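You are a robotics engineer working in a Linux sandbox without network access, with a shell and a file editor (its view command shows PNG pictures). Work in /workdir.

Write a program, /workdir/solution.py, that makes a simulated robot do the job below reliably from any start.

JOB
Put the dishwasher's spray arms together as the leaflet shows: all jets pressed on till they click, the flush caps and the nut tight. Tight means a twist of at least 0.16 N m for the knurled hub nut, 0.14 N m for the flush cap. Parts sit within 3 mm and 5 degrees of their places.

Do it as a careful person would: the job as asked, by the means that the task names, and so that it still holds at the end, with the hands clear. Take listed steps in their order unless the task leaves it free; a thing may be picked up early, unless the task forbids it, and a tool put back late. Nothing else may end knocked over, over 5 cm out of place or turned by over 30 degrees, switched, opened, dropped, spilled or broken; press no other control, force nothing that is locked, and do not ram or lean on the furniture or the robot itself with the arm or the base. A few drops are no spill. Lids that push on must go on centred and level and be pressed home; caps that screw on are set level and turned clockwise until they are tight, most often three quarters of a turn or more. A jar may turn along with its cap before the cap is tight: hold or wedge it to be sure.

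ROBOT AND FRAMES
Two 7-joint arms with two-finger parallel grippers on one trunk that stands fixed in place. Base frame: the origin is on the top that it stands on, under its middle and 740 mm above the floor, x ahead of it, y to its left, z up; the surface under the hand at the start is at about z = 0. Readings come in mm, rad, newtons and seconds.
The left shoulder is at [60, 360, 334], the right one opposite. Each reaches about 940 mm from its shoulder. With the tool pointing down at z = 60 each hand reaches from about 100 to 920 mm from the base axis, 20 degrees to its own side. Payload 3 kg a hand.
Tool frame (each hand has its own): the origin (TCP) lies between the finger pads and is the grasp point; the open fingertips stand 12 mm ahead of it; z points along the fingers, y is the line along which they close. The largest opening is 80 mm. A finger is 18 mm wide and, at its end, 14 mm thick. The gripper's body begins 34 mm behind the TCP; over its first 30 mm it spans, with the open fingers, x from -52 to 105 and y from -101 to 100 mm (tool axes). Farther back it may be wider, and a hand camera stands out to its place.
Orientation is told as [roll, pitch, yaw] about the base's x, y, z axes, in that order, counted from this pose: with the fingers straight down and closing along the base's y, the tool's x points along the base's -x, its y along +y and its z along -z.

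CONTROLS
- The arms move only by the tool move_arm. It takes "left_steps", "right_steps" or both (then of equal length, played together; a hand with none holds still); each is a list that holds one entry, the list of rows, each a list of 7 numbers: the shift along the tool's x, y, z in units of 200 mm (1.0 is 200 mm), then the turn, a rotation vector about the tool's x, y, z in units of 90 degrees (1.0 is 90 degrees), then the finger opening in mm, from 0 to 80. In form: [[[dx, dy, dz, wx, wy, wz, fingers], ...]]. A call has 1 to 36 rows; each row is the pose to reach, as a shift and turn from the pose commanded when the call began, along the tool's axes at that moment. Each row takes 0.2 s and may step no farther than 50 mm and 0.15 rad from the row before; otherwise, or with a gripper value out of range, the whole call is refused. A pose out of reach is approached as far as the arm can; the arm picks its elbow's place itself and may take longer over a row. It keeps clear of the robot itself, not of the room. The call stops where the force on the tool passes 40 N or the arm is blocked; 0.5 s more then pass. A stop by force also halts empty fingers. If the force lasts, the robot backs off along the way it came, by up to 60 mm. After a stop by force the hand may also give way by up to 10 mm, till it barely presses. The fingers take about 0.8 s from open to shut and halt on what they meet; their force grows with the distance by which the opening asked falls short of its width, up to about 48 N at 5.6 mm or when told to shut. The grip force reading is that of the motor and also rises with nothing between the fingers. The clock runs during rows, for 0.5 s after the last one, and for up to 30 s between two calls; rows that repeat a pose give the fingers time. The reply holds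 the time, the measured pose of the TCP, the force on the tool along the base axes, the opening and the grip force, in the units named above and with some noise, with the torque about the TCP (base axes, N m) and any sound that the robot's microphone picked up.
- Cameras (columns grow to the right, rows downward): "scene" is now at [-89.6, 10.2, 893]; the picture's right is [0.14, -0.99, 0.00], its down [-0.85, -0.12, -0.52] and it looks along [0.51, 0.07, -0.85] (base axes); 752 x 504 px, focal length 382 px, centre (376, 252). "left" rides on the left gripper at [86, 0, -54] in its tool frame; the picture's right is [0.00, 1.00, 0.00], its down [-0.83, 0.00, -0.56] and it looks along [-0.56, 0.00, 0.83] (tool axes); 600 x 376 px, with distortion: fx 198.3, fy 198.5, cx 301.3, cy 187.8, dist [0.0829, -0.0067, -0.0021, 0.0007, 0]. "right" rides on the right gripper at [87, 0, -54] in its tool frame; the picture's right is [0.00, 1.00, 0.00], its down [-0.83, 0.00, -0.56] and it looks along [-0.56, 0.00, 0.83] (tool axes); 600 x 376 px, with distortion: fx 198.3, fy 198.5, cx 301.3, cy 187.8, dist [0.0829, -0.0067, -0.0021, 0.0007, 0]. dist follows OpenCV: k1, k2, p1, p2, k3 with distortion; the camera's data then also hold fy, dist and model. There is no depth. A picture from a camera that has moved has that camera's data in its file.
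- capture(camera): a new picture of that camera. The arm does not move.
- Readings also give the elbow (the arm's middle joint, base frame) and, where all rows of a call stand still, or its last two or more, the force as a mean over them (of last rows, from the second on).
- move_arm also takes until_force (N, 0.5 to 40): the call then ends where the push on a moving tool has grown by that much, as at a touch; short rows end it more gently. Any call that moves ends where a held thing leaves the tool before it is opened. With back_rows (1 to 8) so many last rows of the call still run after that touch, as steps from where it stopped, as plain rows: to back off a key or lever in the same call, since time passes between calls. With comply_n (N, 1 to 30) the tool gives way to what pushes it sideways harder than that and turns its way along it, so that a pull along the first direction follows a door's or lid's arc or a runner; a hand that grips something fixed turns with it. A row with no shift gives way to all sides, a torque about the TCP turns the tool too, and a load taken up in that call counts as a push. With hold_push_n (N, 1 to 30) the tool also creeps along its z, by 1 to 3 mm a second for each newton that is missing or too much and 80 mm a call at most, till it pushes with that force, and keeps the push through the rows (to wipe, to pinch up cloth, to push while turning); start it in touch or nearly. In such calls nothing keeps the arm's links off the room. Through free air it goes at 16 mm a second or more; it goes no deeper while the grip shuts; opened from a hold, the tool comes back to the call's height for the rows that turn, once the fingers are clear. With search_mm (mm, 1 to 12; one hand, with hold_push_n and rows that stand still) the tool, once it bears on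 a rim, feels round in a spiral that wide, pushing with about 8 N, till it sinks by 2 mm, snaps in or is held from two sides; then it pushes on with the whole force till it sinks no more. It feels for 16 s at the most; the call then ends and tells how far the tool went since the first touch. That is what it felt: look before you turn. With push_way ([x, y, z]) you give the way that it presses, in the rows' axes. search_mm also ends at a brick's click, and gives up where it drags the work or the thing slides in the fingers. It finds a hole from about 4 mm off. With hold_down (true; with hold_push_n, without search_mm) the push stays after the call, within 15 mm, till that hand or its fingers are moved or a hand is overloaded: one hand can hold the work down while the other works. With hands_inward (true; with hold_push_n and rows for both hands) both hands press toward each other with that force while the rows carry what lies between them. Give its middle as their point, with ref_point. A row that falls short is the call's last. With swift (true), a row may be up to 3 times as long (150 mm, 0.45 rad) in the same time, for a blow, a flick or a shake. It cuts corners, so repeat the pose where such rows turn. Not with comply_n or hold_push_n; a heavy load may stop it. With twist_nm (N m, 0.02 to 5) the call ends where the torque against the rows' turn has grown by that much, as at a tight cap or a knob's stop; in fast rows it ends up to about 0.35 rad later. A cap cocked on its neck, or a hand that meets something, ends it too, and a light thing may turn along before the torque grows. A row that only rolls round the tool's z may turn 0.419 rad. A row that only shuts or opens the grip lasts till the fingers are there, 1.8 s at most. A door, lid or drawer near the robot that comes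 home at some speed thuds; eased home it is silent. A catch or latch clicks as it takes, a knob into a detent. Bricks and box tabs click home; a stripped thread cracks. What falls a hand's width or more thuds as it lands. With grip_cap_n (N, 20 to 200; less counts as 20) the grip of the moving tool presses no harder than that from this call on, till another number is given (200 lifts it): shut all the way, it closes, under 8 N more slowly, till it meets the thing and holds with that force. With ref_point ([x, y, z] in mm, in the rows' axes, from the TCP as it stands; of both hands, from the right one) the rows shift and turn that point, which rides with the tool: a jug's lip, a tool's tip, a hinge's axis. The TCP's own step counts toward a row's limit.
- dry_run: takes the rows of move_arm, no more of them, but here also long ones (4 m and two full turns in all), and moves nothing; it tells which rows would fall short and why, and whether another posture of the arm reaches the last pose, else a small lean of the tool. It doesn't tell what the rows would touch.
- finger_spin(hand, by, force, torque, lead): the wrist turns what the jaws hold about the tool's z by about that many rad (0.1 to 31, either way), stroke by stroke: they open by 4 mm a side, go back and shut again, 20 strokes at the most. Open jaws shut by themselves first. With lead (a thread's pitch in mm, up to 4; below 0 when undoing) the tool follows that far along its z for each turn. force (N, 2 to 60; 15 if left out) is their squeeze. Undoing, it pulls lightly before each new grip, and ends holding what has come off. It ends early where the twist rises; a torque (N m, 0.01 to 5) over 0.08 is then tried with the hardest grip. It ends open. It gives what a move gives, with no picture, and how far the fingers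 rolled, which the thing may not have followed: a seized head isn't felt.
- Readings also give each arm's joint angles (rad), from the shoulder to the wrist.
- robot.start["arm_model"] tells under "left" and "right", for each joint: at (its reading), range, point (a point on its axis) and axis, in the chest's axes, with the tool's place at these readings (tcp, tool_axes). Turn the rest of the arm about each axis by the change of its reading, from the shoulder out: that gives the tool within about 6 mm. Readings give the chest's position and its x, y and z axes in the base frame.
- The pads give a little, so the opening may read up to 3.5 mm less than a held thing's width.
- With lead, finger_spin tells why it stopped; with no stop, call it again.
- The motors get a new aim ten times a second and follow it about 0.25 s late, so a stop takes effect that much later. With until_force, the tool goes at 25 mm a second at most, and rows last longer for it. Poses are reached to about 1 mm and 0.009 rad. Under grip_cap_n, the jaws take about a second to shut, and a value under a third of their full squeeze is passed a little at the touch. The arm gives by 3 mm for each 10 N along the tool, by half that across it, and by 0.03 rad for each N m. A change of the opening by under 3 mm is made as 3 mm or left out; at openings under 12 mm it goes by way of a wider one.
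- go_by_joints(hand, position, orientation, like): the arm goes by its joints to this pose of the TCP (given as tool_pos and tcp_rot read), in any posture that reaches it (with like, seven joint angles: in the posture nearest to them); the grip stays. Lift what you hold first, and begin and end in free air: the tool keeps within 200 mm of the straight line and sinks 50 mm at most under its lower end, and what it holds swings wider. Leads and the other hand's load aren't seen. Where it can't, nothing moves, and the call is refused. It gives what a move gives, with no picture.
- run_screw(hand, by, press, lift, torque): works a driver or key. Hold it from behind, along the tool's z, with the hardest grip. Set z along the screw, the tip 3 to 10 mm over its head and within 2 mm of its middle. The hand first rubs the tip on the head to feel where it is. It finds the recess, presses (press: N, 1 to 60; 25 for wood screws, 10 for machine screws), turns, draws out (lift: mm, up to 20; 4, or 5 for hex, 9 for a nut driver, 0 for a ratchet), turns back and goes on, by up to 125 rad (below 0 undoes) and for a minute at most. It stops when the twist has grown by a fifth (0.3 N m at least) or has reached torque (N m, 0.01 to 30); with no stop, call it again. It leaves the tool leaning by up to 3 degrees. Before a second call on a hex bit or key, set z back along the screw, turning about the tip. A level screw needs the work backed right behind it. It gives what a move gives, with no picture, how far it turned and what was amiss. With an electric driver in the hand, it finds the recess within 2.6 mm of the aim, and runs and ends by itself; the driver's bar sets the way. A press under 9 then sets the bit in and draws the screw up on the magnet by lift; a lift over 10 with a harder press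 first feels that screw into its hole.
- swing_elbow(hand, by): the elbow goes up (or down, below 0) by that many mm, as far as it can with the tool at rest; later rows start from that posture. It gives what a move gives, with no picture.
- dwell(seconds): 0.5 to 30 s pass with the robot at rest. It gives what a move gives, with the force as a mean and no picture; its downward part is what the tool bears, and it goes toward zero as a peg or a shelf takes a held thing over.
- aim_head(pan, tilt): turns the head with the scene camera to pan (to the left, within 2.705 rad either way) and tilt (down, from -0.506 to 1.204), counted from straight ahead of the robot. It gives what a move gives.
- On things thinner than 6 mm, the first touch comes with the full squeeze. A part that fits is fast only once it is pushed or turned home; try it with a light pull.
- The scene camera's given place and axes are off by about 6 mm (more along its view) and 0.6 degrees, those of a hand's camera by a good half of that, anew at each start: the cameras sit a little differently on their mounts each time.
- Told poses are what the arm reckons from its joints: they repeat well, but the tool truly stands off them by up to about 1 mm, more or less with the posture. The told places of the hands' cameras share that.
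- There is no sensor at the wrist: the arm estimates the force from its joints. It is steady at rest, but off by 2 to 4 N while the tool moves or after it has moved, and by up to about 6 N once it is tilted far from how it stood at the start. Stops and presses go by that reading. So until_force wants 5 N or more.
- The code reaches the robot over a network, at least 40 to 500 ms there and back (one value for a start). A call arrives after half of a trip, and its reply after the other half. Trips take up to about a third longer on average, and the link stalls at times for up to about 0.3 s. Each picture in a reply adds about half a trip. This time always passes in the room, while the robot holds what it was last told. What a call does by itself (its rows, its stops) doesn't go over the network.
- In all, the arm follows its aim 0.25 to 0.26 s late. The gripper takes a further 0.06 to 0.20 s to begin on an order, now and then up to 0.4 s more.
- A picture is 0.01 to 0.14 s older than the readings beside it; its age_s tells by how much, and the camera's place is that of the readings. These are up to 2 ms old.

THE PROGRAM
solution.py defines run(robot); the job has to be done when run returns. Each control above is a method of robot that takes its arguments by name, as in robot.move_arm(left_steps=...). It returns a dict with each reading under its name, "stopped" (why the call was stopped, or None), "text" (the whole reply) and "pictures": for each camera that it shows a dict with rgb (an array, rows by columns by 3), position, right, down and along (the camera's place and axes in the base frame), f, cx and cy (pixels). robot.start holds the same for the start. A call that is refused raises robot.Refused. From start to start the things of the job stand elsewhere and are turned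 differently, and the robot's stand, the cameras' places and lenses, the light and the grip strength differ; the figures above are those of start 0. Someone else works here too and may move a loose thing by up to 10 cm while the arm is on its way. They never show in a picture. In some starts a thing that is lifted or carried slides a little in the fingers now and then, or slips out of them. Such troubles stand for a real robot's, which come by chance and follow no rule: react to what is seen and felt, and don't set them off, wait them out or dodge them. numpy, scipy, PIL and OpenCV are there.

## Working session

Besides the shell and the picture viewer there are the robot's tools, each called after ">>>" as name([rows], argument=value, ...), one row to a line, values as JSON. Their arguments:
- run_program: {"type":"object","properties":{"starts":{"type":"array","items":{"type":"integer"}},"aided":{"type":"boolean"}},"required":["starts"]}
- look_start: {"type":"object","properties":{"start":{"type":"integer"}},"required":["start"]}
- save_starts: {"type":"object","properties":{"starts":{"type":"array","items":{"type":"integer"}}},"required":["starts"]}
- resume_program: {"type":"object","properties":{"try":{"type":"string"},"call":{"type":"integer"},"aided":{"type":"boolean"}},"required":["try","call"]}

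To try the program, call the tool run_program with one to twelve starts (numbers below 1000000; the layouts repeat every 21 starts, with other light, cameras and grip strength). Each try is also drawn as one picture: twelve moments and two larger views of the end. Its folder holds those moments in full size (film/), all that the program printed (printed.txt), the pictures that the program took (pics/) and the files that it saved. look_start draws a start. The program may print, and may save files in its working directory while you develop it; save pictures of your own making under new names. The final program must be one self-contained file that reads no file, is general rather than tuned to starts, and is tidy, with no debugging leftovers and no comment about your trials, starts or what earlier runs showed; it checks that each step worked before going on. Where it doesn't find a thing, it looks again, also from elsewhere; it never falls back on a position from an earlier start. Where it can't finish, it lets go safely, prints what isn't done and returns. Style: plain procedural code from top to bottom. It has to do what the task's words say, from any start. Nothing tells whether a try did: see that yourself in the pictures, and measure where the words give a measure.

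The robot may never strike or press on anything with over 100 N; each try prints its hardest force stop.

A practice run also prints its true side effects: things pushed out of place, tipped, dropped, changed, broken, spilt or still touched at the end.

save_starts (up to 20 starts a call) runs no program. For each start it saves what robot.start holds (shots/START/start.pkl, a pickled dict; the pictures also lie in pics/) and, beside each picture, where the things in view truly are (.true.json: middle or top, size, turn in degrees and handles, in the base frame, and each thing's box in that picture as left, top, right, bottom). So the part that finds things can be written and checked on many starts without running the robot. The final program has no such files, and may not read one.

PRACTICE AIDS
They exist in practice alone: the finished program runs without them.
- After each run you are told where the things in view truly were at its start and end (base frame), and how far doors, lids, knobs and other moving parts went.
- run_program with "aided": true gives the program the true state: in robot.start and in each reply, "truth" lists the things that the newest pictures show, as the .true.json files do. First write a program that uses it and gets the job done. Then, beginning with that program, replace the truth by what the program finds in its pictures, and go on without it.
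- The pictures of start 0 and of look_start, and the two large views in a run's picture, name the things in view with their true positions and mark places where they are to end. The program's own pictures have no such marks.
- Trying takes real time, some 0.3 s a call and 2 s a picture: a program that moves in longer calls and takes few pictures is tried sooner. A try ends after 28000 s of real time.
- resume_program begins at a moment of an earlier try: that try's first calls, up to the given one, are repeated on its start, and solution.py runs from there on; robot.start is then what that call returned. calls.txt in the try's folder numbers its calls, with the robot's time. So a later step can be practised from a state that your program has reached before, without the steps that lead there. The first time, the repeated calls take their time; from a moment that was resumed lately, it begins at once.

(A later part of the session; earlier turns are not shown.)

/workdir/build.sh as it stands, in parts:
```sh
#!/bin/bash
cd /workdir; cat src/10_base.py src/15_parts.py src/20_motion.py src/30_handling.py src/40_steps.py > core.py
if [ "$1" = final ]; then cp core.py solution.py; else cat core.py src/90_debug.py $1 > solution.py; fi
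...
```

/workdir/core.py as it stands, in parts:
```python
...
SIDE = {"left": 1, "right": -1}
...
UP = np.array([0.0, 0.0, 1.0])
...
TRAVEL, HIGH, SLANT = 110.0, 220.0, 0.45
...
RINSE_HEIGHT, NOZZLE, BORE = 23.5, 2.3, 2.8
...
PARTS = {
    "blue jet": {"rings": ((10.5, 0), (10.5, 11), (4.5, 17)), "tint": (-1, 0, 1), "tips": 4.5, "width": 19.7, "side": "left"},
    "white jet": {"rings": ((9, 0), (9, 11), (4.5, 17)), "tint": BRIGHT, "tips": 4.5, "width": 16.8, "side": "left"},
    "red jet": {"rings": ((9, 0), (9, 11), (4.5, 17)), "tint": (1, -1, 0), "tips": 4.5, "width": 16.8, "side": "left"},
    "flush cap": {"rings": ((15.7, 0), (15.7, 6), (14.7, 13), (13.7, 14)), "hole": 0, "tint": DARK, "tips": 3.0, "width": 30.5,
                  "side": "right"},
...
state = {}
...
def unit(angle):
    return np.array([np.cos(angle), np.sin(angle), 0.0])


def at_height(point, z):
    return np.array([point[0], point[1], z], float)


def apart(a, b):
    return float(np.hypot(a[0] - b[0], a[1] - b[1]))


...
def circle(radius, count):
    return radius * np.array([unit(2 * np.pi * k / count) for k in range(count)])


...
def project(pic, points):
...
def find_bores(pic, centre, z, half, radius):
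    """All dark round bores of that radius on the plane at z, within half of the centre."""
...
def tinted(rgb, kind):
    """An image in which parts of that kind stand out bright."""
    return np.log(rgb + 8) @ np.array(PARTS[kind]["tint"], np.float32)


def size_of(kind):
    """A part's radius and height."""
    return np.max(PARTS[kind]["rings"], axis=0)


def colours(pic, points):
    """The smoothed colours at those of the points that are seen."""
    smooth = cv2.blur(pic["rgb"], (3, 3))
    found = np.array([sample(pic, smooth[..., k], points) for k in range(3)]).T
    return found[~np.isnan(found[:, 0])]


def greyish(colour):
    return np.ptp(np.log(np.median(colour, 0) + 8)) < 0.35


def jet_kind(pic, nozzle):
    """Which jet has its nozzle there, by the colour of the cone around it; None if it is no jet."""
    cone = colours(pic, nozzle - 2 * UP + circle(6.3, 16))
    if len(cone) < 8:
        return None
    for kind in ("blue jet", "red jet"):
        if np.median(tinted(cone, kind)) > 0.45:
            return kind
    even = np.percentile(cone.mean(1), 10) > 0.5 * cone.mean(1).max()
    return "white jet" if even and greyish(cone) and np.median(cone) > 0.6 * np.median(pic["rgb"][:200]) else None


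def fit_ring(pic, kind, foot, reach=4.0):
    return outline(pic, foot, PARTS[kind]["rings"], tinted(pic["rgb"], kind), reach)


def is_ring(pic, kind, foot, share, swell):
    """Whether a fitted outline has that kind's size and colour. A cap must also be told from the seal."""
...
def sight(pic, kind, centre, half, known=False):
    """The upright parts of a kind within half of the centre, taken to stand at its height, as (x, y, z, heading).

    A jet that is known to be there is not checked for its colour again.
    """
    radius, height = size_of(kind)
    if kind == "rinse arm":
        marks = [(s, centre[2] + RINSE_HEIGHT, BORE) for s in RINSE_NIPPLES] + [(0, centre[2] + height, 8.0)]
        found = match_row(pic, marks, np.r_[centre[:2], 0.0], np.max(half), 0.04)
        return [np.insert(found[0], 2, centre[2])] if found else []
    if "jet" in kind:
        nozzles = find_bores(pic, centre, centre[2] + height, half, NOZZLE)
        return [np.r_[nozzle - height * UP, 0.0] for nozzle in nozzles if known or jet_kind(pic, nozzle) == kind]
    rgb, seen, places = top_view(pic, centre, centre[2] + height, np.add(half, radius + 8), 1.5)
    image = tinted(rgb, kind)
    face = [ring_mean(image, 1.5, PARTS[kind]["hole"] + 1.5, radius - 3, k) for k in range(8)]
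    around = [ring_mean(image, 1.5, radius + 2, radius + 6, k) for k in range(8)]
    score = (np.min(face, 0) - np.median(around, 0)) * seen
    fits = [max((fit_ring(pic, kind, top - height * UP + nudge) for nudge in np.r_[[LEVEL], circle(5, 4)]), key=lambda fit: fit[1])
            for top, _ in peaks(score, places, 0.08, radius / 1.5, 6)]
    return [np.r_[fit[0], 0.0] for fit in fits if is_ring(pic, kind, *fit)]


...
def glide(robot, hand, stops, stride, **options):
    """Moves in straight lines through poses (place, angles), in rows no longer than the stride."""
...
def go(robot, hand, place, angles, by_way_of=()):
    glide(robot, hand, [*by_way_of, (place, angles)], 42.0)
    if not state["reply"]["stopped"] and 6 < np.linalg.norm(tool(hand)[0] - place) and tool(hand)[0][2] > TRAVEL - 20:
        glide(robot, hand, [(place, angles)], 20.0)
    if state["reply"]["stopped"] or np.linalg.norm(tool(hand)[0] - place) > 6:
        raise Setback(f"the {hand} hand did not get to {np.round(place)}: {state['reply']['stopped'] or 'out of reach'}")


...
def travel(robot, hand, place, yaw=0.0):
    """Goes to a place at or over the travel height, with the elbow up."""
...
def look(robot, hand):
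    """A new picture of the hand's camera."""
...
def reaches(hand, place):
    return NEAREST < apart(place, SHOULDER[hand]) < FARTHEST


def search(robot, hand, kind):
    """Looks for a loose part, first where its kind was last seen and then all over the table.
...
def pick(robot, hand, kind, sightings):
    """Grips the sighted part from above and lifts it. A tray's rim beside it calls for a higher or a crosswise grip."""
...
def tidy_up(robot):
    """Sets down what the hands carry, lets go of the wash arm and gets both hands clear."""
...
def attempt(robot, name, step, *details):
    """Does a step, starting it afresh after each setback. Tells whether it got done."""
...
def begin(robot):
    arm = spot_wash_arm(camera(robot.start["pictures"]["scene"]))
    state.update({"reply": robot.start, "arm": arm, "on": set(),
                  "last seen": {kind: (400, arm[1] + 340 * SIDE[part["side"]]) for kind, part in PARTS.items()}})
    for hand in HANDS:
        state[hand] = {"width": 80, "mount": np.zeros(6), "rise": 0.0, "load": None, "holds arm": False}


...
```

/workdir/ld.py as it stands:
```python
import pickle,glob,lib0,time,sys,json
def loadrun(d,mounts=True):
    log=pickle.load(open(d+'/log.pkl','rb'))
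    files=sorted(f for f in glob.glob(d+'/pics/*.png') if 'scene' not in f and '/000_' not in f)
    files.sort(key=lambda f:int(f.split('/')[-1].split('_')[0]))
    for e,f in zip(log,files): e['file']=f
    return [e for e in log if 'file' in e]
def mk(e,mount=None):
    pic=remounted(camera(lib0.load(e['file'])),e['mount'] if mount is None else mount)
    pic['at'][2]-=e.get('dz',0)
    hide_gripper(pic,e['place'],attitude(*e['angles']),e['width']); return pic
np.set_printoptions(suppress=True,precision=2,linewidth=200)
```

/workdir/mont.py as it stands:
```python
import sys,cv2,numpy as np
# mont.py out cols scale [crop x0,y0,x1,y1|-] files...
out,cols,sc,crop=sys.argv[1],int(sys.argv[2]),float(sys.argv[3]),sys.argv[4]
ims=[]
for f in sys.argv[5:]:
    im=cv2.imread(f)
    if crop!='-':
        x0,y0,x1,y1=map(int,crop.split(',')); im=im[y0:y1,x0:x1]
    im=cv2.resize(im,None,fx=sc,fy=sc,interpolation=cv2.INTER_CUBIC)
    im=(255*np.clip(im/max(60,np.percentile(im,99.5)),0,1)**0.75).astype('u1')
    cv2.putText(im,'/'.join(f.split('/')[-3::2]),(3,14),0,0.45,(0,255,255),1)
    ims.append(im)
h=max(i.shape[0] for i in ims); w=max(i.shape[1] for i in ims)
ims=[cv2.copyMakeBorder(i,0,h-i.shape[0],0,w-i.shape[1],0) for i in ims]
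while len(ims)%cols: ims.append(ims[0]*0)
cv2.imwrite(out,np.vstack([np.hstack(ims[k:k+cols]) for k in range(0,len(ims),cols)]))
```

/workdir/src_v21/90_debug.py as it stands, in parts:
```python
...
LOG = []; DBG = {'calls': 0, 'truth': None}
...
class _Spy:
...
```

View /workdir/v/a.png

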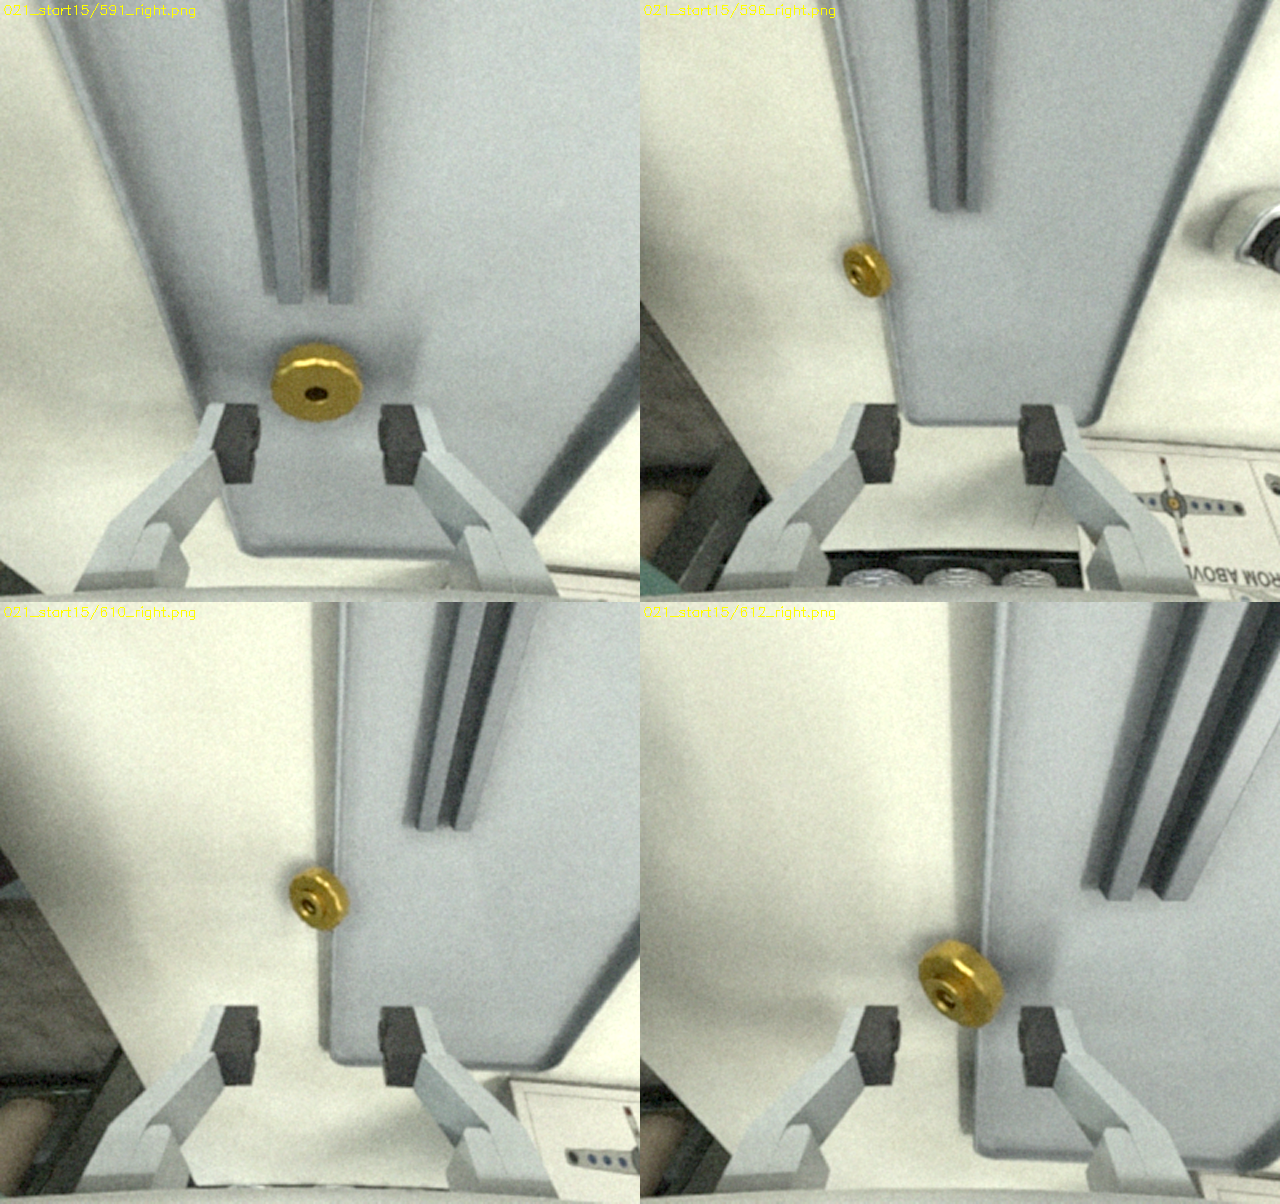

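```bash
cd /workdir && cat > t13.py <<'E'
exec(open('core.py').read()); exec(open('ld.py').read())
L=loadrun('runs/021_start32')
T=np.array([564.,224.3,0])
for e in L:
    if 860<=e['call']<=990 and e['hand']=='left':
        pic=mk(e); uv=project(pic,T+17*UP)
        if 0<uv[0]<600 and 0<uv[1]<376 and apart(e['place'],T)<200:
            b=find_bores(pic,T,21,15,NOZZLE)
            print(e['call'],e['file'][-13:],e['place'].round(),uv.round(),pic['seen'][int(uv[1]),int(uv[0])],b,[jet_kind(pic,x) for x in b])
E
python3 t13.py; grep -B7 -A12 'flush cap is no longer' runs/021_start34/printed.txt | cut -c1-220; grep twist_tight runs/021_*/printed.txt | cut -c1-200
```

```text
862 /923_left.png [530. 406. 130.] [116. 197.] 1.0 [array([560.99, 228.07,  21.  ])] [None]
870 /931_left.png [531. 235. 129.] [290. 197.] 1.0 [array([561.15, 224.64,  21.  ])] ['red jet']
872 /933_left.png [530. 177. 130.] [346. 197.] 1.0 [array([561.36, 223.41,  21.  ])] [None]
874 /935_left.png [400. 237. 129.] [293. 271.] 1.0 [array([556.75, 223.98,  21.  ])] ['white jet']
876 /937_left.png [529.  65. 129.] [459. 196.] 1.0 [array([561.47, 220.78,  21.  ])] [None]
914 /976_left.png [461.  65. 109.] [444. 258.] 1.0 [array([558.99, 220.03,  21.  ])] [None]
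920 /982_left.png [531. 407. 130.] [116. 196.] 1.0 [array([560.74, 228.27,  21.  ])] [None]
928 /990_left.png [529. 237. 128.] [288. 198.] 1.0 [array([560.66, 224.69,  21.  ])] ['red jet']
930 /992_left.png [530. 176. 131.] [347. 196.] 1.0 [array([561.37, 223.24,  21.  ])] [None]
932 /994_left.png [401. 236. 129.] [293. 272.] 1.0 [array([557.19, 223.95,  21.  ])] [None]
934 /996_left.png [529.  66. 130.] [460. 196.] 1.0 [array([561.49, 220.78,  21.  ])] [None]
970 1033_left.png [464.  68. 110.] [443. 256.] 1.0 [array([559.57, 220.06,  21.  ])] [None]
976 1039_left.png [530. 406. 130.] [119. 196.] 1.0 [array([560.46, 228.27,  21.  ])] [None]
984 1047_left.png [528. 237. 131.] [290. 198.] 1.0 [array([560.9 , 224.33,  21.  ])] ['red jet']
986 1049_left.png [530. 176. 129.] [348. 196.] 1.0 [array([561.91, 223.41,  21.  ])] ['red jet']
988 1051_left.png [563. 223.  96.] [302. 188.] 1.0 [array([561.36, 224.29,  21.  ])] ['red jet']
[  487.7 #357] fingers  right 0 -> None p=[ 606.7 -366.3   19.4] F=[0.0, 0.6, -0.5] Tz=-0.11 w=30.8 gf=36.0
[  487.7 #357] grasp  right flush cap [ 606.5  -365.96    4.  ] [ 606.5  -365.96   19.4 ] [0. 0. 0.] -> True 
[  496.8 #360] lower  right [ 300.28 -129.5    25.4 ] [0. 0. 0.] -> 0.30 p=[ 300.3 -129.1   25.7] F=[0.7, 0.6, -0.5] Tz=0.0 w=30.8 gf=35.8
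[  498.9 #361] lower  right [ 300.28 -129.5    13.9 ] [0. 0. 0.] -> 1.30 p=[ 300.1 -130.3   15.2] F=[-0.5, -0.3, 2.5] Tz=-0.07 w=30.8 gf=35.7
[  500.0 #362] fingers  right 38.80 -> None p=[ 300.2 -130.2   15.2] F=[0.3, 0.2, 0.3] Tz=-0.06 w=38.8 gf=0.0
[  511.3 #370] closer flush cap [ 300.65 -130.75    0.  ] tri [ 300.84 -130.81    0.16] 0.28
[  515.2 #371] lower  left [ 300.65 -130.75   34.4 ] [0. 0. 0.] -> 0.30 p=[ 301.4 -130.7   34.7] F=[1.7, -0.7, 0.3] Tz=-0.04 w=39.4 gf=0.0
put on the left flush cap: the flush cap is no longer where it was seen
[  522.6 #381] closer flush cap [ 301.19 -130.82    0.  ] tri [ 300.44 -130.96    1.15] 0.13
[  526.5 #382] lower  left [ 301.19 -130.82   34.4 ] [0. 0. 0.] -> 0.40 p=[ 301.8 -131.2   34.8] F=[-0.3, 0.9, -0.2] Tz=-0.09 w=39.4 gf=0.1
[  527.5 #384] closer flush cap [ 301.19 -130.82    0.  ] tri [ 300.98 -130.82    0.05] 0.21
[  529.9 #385] lower  left [ 301.19 -130.82   15.4 ] [0. 0. 0.] -> -1.00 p=[ 300.9 -131.    14.4] F=[-0.3, -0.3, -1.5] Tz=-0.02 w=39.4 gf=0.1
[  531.0 #386] fingers  left 0 -> None p=[ 300.9 -131.1   14.7] F=[-0.4, -0.2, -0.9] Tz=-0.01 w=30.9 gf=35.8
[  531.0 #386] grasp  left flush cap [ 301.19 -130.82    0.  ] [ 301.19 -130.82   15.4 ] [0. 0. 0.] -> True 
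[  535.4 #389] HELD flush cap true-assumed [0.2 0.4 0.1] tilt 0
[  535.4 #389] locate_arm  left 208 -> ({..},{70: '[426.48  78.28  37.  ]', 112: '[429.99 120.28  37.  ]', 154: '[433.56 162.28  37.  ]', 208: '[437.62 216.29  28.5 ]'}) arm=[420.9   8.7] 85.4
[  535.4 #389] check_load {..} left -> [-0.01  0.06] 
[  539.5 #390] lower  left [437.33 216.25  45.7 ] [-0.  0.  0.] -> 0.10 p=[437.9 216.   45.8] F=[0.4, -0.2, -0.2] Tz=-0.01 w=30.8 gf=36.0
[  542.1 #394] HELD flush cap true-assumed [ 0.1 -0.3 -0.8] tilt 0
[  544.4 #395] lower  left [437.33 216.25  38.7 ] [-0.  0.  0.] -> 0.30 p=[436.7 216.1  39. ] F=[-0.5, 0.2, -1.0] Tz=-0.04 w=30.8 gf=35.8
runs/021_start15/printed.txt:[  436.8 #331] twist_tight  right 0.05 -> True p=[ 421.9 -189.6   38.5] F=[-1.7, -5.9, 1.4] Tz=0.68 w=30.7 gf=41.3
runs/021_start15/printed.txt:[  606.3 #443] twist_tight  left 0.02 -> True p=[463.4 224.6  38.2] F=[2.3, -0.7, -0.3] Tz=0.62 w=30.0 gf=40.7
runs/021_start25/printed.txt:[  516.7 #325] twist_tight  right 0.04 -> True p=[ 402.  -189.7   38.2] F=[-1.5, -4.8, 2.6] Tz=0.62 w=30.4 gf=43.7
runs/021_start25/printed.txt:[  732.7 #446] twist_tight  left -0.09 -> True p=[444.3 223.8  38.2] F=[1.2, 0.7, -0.3] Tz=0.45 w=29.8 gf=43.9
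runs/021_start25/printed.txt:[ 1107.0 #667] twist_tight  right 0.04 -> True p=[425.6  16.7  69.9] F=[-4.1, -2.4, 0.4] Tz=0.4 w=32.5 gf=43.5
runs/021_start27/printed.txt:[  407.5 #321] twist_tight  right -0.05 -> True p=[ 458.2 -101.8   38.8] F=[-1.3, 0.1, -3.2] Tz=0.65 w=30.0 gf=46.6
runs/021_start27/printed.txt:[  579.5 #440] twist_tight  left -0.03 -> True p=[434.3 313.3  38. ] F=[1.1, 0.1, -0.1] Tz=0.6 w=30.0 gf=47.3
runs/021_start27/printed.txt:[  908.5 #668] twist_tight  right -0.01 -> True p=[446.6 109.6  70.4] F=[-0.8, 0.3, -2.3] Tz=0.51 w=32.3 gf=43.7
runs/021_start31/printed.txt:[  572.9 #337] twist_tight  right 0.06 -> True p=[472.2 -88.   38.9] F=[1.0, -0.4, 2.2] Tz=0.63 w=30.8 gf=37.2
runs/021_start31/printed.txt:[  763.6 #437] twist_tight  left -0.13 -> True p=[432.3 327.4  38.1] F=[-1.1, -0.5, -0.4] Tz=0.44 w=29.9 gf=36.9
runs/021_start31/printed.txt:[ 1184.8 #666] twist_tight  right 0.19 -> True p=[451.7 116.1  70.1] F=[-0.3, -1.0, 0.6] Tz=0.71 w=33.0 gf=37.6
runs/021_start32/printed.txt:[  461.0 #336] twist_tight  right 0.19 -> True p=[ 458.7 -142.3   38. ] F=[-2.9, 0.4, 0.2] Tz=0.76 w=30.7 gf=41.2
runs/021_start32/printed.txt:[  630.9 #446] twist_tight  left -0.01 -> True p=[474.6 274.5  38.9] F=[-2.3, 2.9, -0.8] Tz=0.56 w=30.4 gf=40.8
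runs/021_start32/printed.txt:[  961.9 #672] twist_tight  right 0.00 -> False p=[463.6  66.4  69.7] F=[0.6, -1.6, 1.3] Tz=0.08 w=32.5 gf=41.0
runs/021_start32/printed.txt:[  999.7 #698] twist_tight  right 0.20 -> True p=[462.7  65.8  70.6] F=[-2.3, -5.0, 2.9] Tz=0.91 w=32.5 gf=41.2
runs/021_start34/printed.txt:[  452.7 #334] twist_tight  right -0.21 -> True p=[ 403.9 -198.6   38.1] F=[-1.7, -2.8, 0.6] Tz=0.33 w=30.8 gf=35.9
runs/021_start34/printed.txt:[  648.4 #466] twist_tight  left 0.16 -> True p=[438.4 217.   37.5] F=[1.3, 6.8, -0.9] Tz=0.62 w=30.1 gf=35.8
runs/021_start34/printed.txt:[ 1057.5 #721] twist_tight  right -0.03 -> True p=[417.3   5.6  70.3] F=[-2.7, -0.7, 1.1] Tz=0.49 w=33.0 gf=35.9
```

```bash
cd /workdir && cat > t13.py <<'E'
exec(open('core.py').read()); exec(open('ld.py').read())
L=loadrun('runs/021_start32')
T=np.array([564.,224.3,0])
for e in L:
    if e['call'] in (862,870,872,874,930):
        pic=mk(e); b=find_bores(pic,T,21,15,NOZZLE)[0]; cone=colours(pic,b-2*UP+circle(6.3,16))
        print(e['call'],np.median(cone,0),np.median(tinted(cone,'red jet')), np.median(pic['rgb'][:200],(0,1)))
L=loadrun('runs/021_start34')
for e in L:
    if e['call'] in (372,373,384):
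        pic=mk(e); f=np.array([300.65,-130.75,0]); print(e['call'],e['file'],e['place'],fit_ring(pic,'flush cap',f),fit_ring(pic,'hub seal',f+10*UP),sight(pic,'flush cap',f,8))
E
python3 t13.py; python3 mont.py v/a.png 3 2 200,100,420,300 runs/021_start32/pics/{931,933,935}_left.png
```

```text
862 [79.22 58.57 52.59] 0.29269695 [ 96. 114. 113.]
870 [86.34 46.06 40.93] 0.49581814 [ 85. 102. 102.]
872 [95.96 56.96 51.09] 0.43812728 [ 86. 102.  99.]
874 [91.02 71.95 65.84] 0.22748446 [ 91. 106. 104.]
930 [100.63  59.43  52.8 ] 0.40882587 [ 86. 102.  99.]
384 runs/021_start34/pics/428_left.png [ 300.9 -131.    34.9] (array([ 300.97, -130.81,    0.  ]), np.float64(0.9444444444444444), np.float64(-0.2285210017319084)) (array([ 299.1 , -130.77,   10.  ]), np.float64(0.9166666666666666), np.float64(-2.632286375204861)) [array([ 300.97, -130.81,    0.  ,    0.  ])]
```

View /workdir/v/a.png

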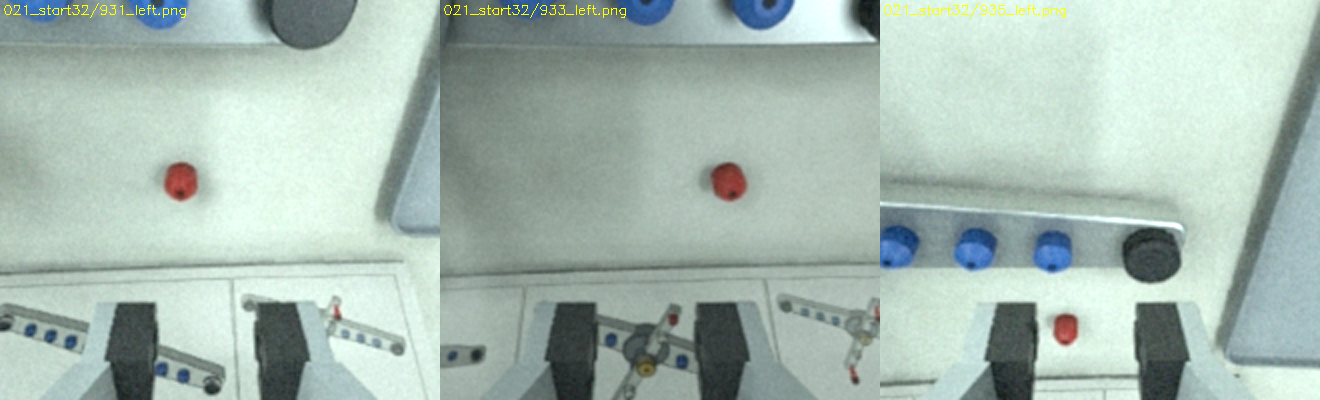

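```bash
cd /workdir && python3 - <<'E'
f='src/15_parts.py'; t=open(f).read()
a,b=t.index('def jet_kind('),t.index('def fit_ring(')
t=t[:a]+'''def jet_kind(pic, nozzle):
    """Which jet has its nozzle there, by the colour of its cone's near side; None if it is no jet."""
    facing = np.arctan2(*(pic["at"] - nozzle)[1::-1])
    cone = colours(pic, nozzle - 4 * UP + 6.5 * np.array([unit(facing + turn) for turn in np.linspace(-1.2, 1.2, 12)]))
    if len(cone) < 6:
        return None
    for kind in ("blue jet", "red jet"):
        if np.median(tinted(cone, kind)) > 0.4:
            return kind
    even = np.percentile(cone.mean(1), 10) > 0.5 * cone.mean(1).max()
    return "white jet" if even and greyish(cone) and np.median(cone) > 0.55 * np.median(pic["rgb"][:200]) else None


'''+t[b:]
t=t.replace('''    A jet that is known to be there is not checked for its colour again.
''','''    A part that is known to be there is not told from other kinds again.
''')
t=t.replace('for fit in fits if is_ring(pic, kind, *fit)]','for fit in fits if (fit[1] > 0.5 if known else is_ring(pic, kind, *fit))]')
open(f,'w').write(t)
E
./build.sh; cat > t14.py <<'E'
exec(open('core.py').read()); exec(open('ld.py').read())
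import collections
NAMES={"blue wash jet":"blue jet","red rinse jet":"red jet","white rinse jet":"white jet"}
C=collections.Counter(); V=collections.defaultdict(list)
for d in sorted(glob.glob('runs/021_*')+glob.glob('runs/019_*')):
    for e in loadrun(d)[10::5]:
        if e['hand']!='left' or not e['truth']: continue
        pic=mk(e)
        for t in e['truth']:
            if t['name'] in NAMES and apart(t['centre'],e['place'])<190 and t['tilt']<5:
                top=np.r_[t['centre'][:2],t['foot_top_z'][1]]
                for b in find_bores(pic,top,top[2],3,NOZZLE)[:1]:
                    C[NAMES[t['name']],jet_kind(pic,b)]+=1
print(C)
E
time python3 t14.py
cat > /tmp/drop.py <<'E'
def run(robot):
    robot = _Spy(robot); begin(robot)
    rng = np.random.default_rng(int(abs(robot.start['left_tool_pos'][0]) * 10))
    for h in ('right', 'left'): attempt(robot, 'cal', calibrate, h)
    CASES = []
    kinds = ['blue jet'] * 4 + ['white jet'] * 2 + ['red jet'] * 2 + ['flush cap'] * 2 + ['hub nut', 'washer', 'hub seal', 'rinse arm']
    for kind in kinds:
        DBG['step'] = 'fetch'
        try:
            state['last seen'][kind] = (400, state['arm'][1] + 340 * SIDE[PARTS[kind]['side']])
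            hand, sightings = search(robot, PARTS[kind]['side'], kind)
            pick(robot, hand, kind, sightings)
            known = [t['centre'] for e in LOG if e['truth'] for t in e['truth'] if t['name'] == NAMES[kind]]
            target = np.array([rng.uniform(370, 540), state['arm'][1] + SIDE[hand] * rng.uniform(0, 380), TRAVEL])
            travel(robot, hand, target)
            tilt = np.array([rng.uniform(-1, 1), rng.uniform(0, 0.6), rng.uniform(-0.3, 0.3)]) * (kind != 'rinse arm')
            go(robot, hand, target, tilt)
            state[hand]['load'] = None
            state[hand]['width'] = 2 * size_of(kind)[0] + 12
            glide(robot, hand, [(target + [0, -60 * SIDE[hand] * (rng.random() < 0.5), 0], tilt)], 30)
            travel(robot, hand, at_height(target, HIGH))
            DBG['step'] = 'high'
            look(robot, hand)
            new = [t for t in DBG['truth'] if t['name'] == NAMES[kind] and all(np.linalg.norm(np.subtract(t['centre'], c)) > 3 for c in known)]
            print('DROP', kind, target.round(), tilt.round(2), new)
            if not new or kind == 'rinse arm' or not reaches(hand, new[0]['centre']) or new[0]['centre'][2] < 0 or new[0]['centre'][0] > 600: continue
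            c = np.array(new[0]['centre']) + np.r_[rng.uniform(-3, 3, 2), 0]
            DBG['step'] = ('case', kind, new[0])
            travel(robot, hand, at_height(c + [-30, 50, 0], 130)); look(robot, hand)
            for yaw in (-1.3, 0, 1.3):
                travel(robot, hand, at_height(c, 100), yaw); look(robot, hand)
        except (Setback, robot.Refused) as e:
            print('TROUBLE', kind, e); tidy_up(robot)
        _pickle.dump(LOG, open('log.pkl', 'wb'))
E
./build.sh /tmp/drop.py
```

```text
1098 solution.py
Counter({('blue jet', 'blue jet'): 903, ('white jet', 'white jet'): 271, ('red jet', 'red jet'): 150, ('white jet', None): 1, ('white jet', 'red jet'): 1})
1132 solution.py
real	0m26.006s
user	0m24.903s
sys	0m0.120s
```

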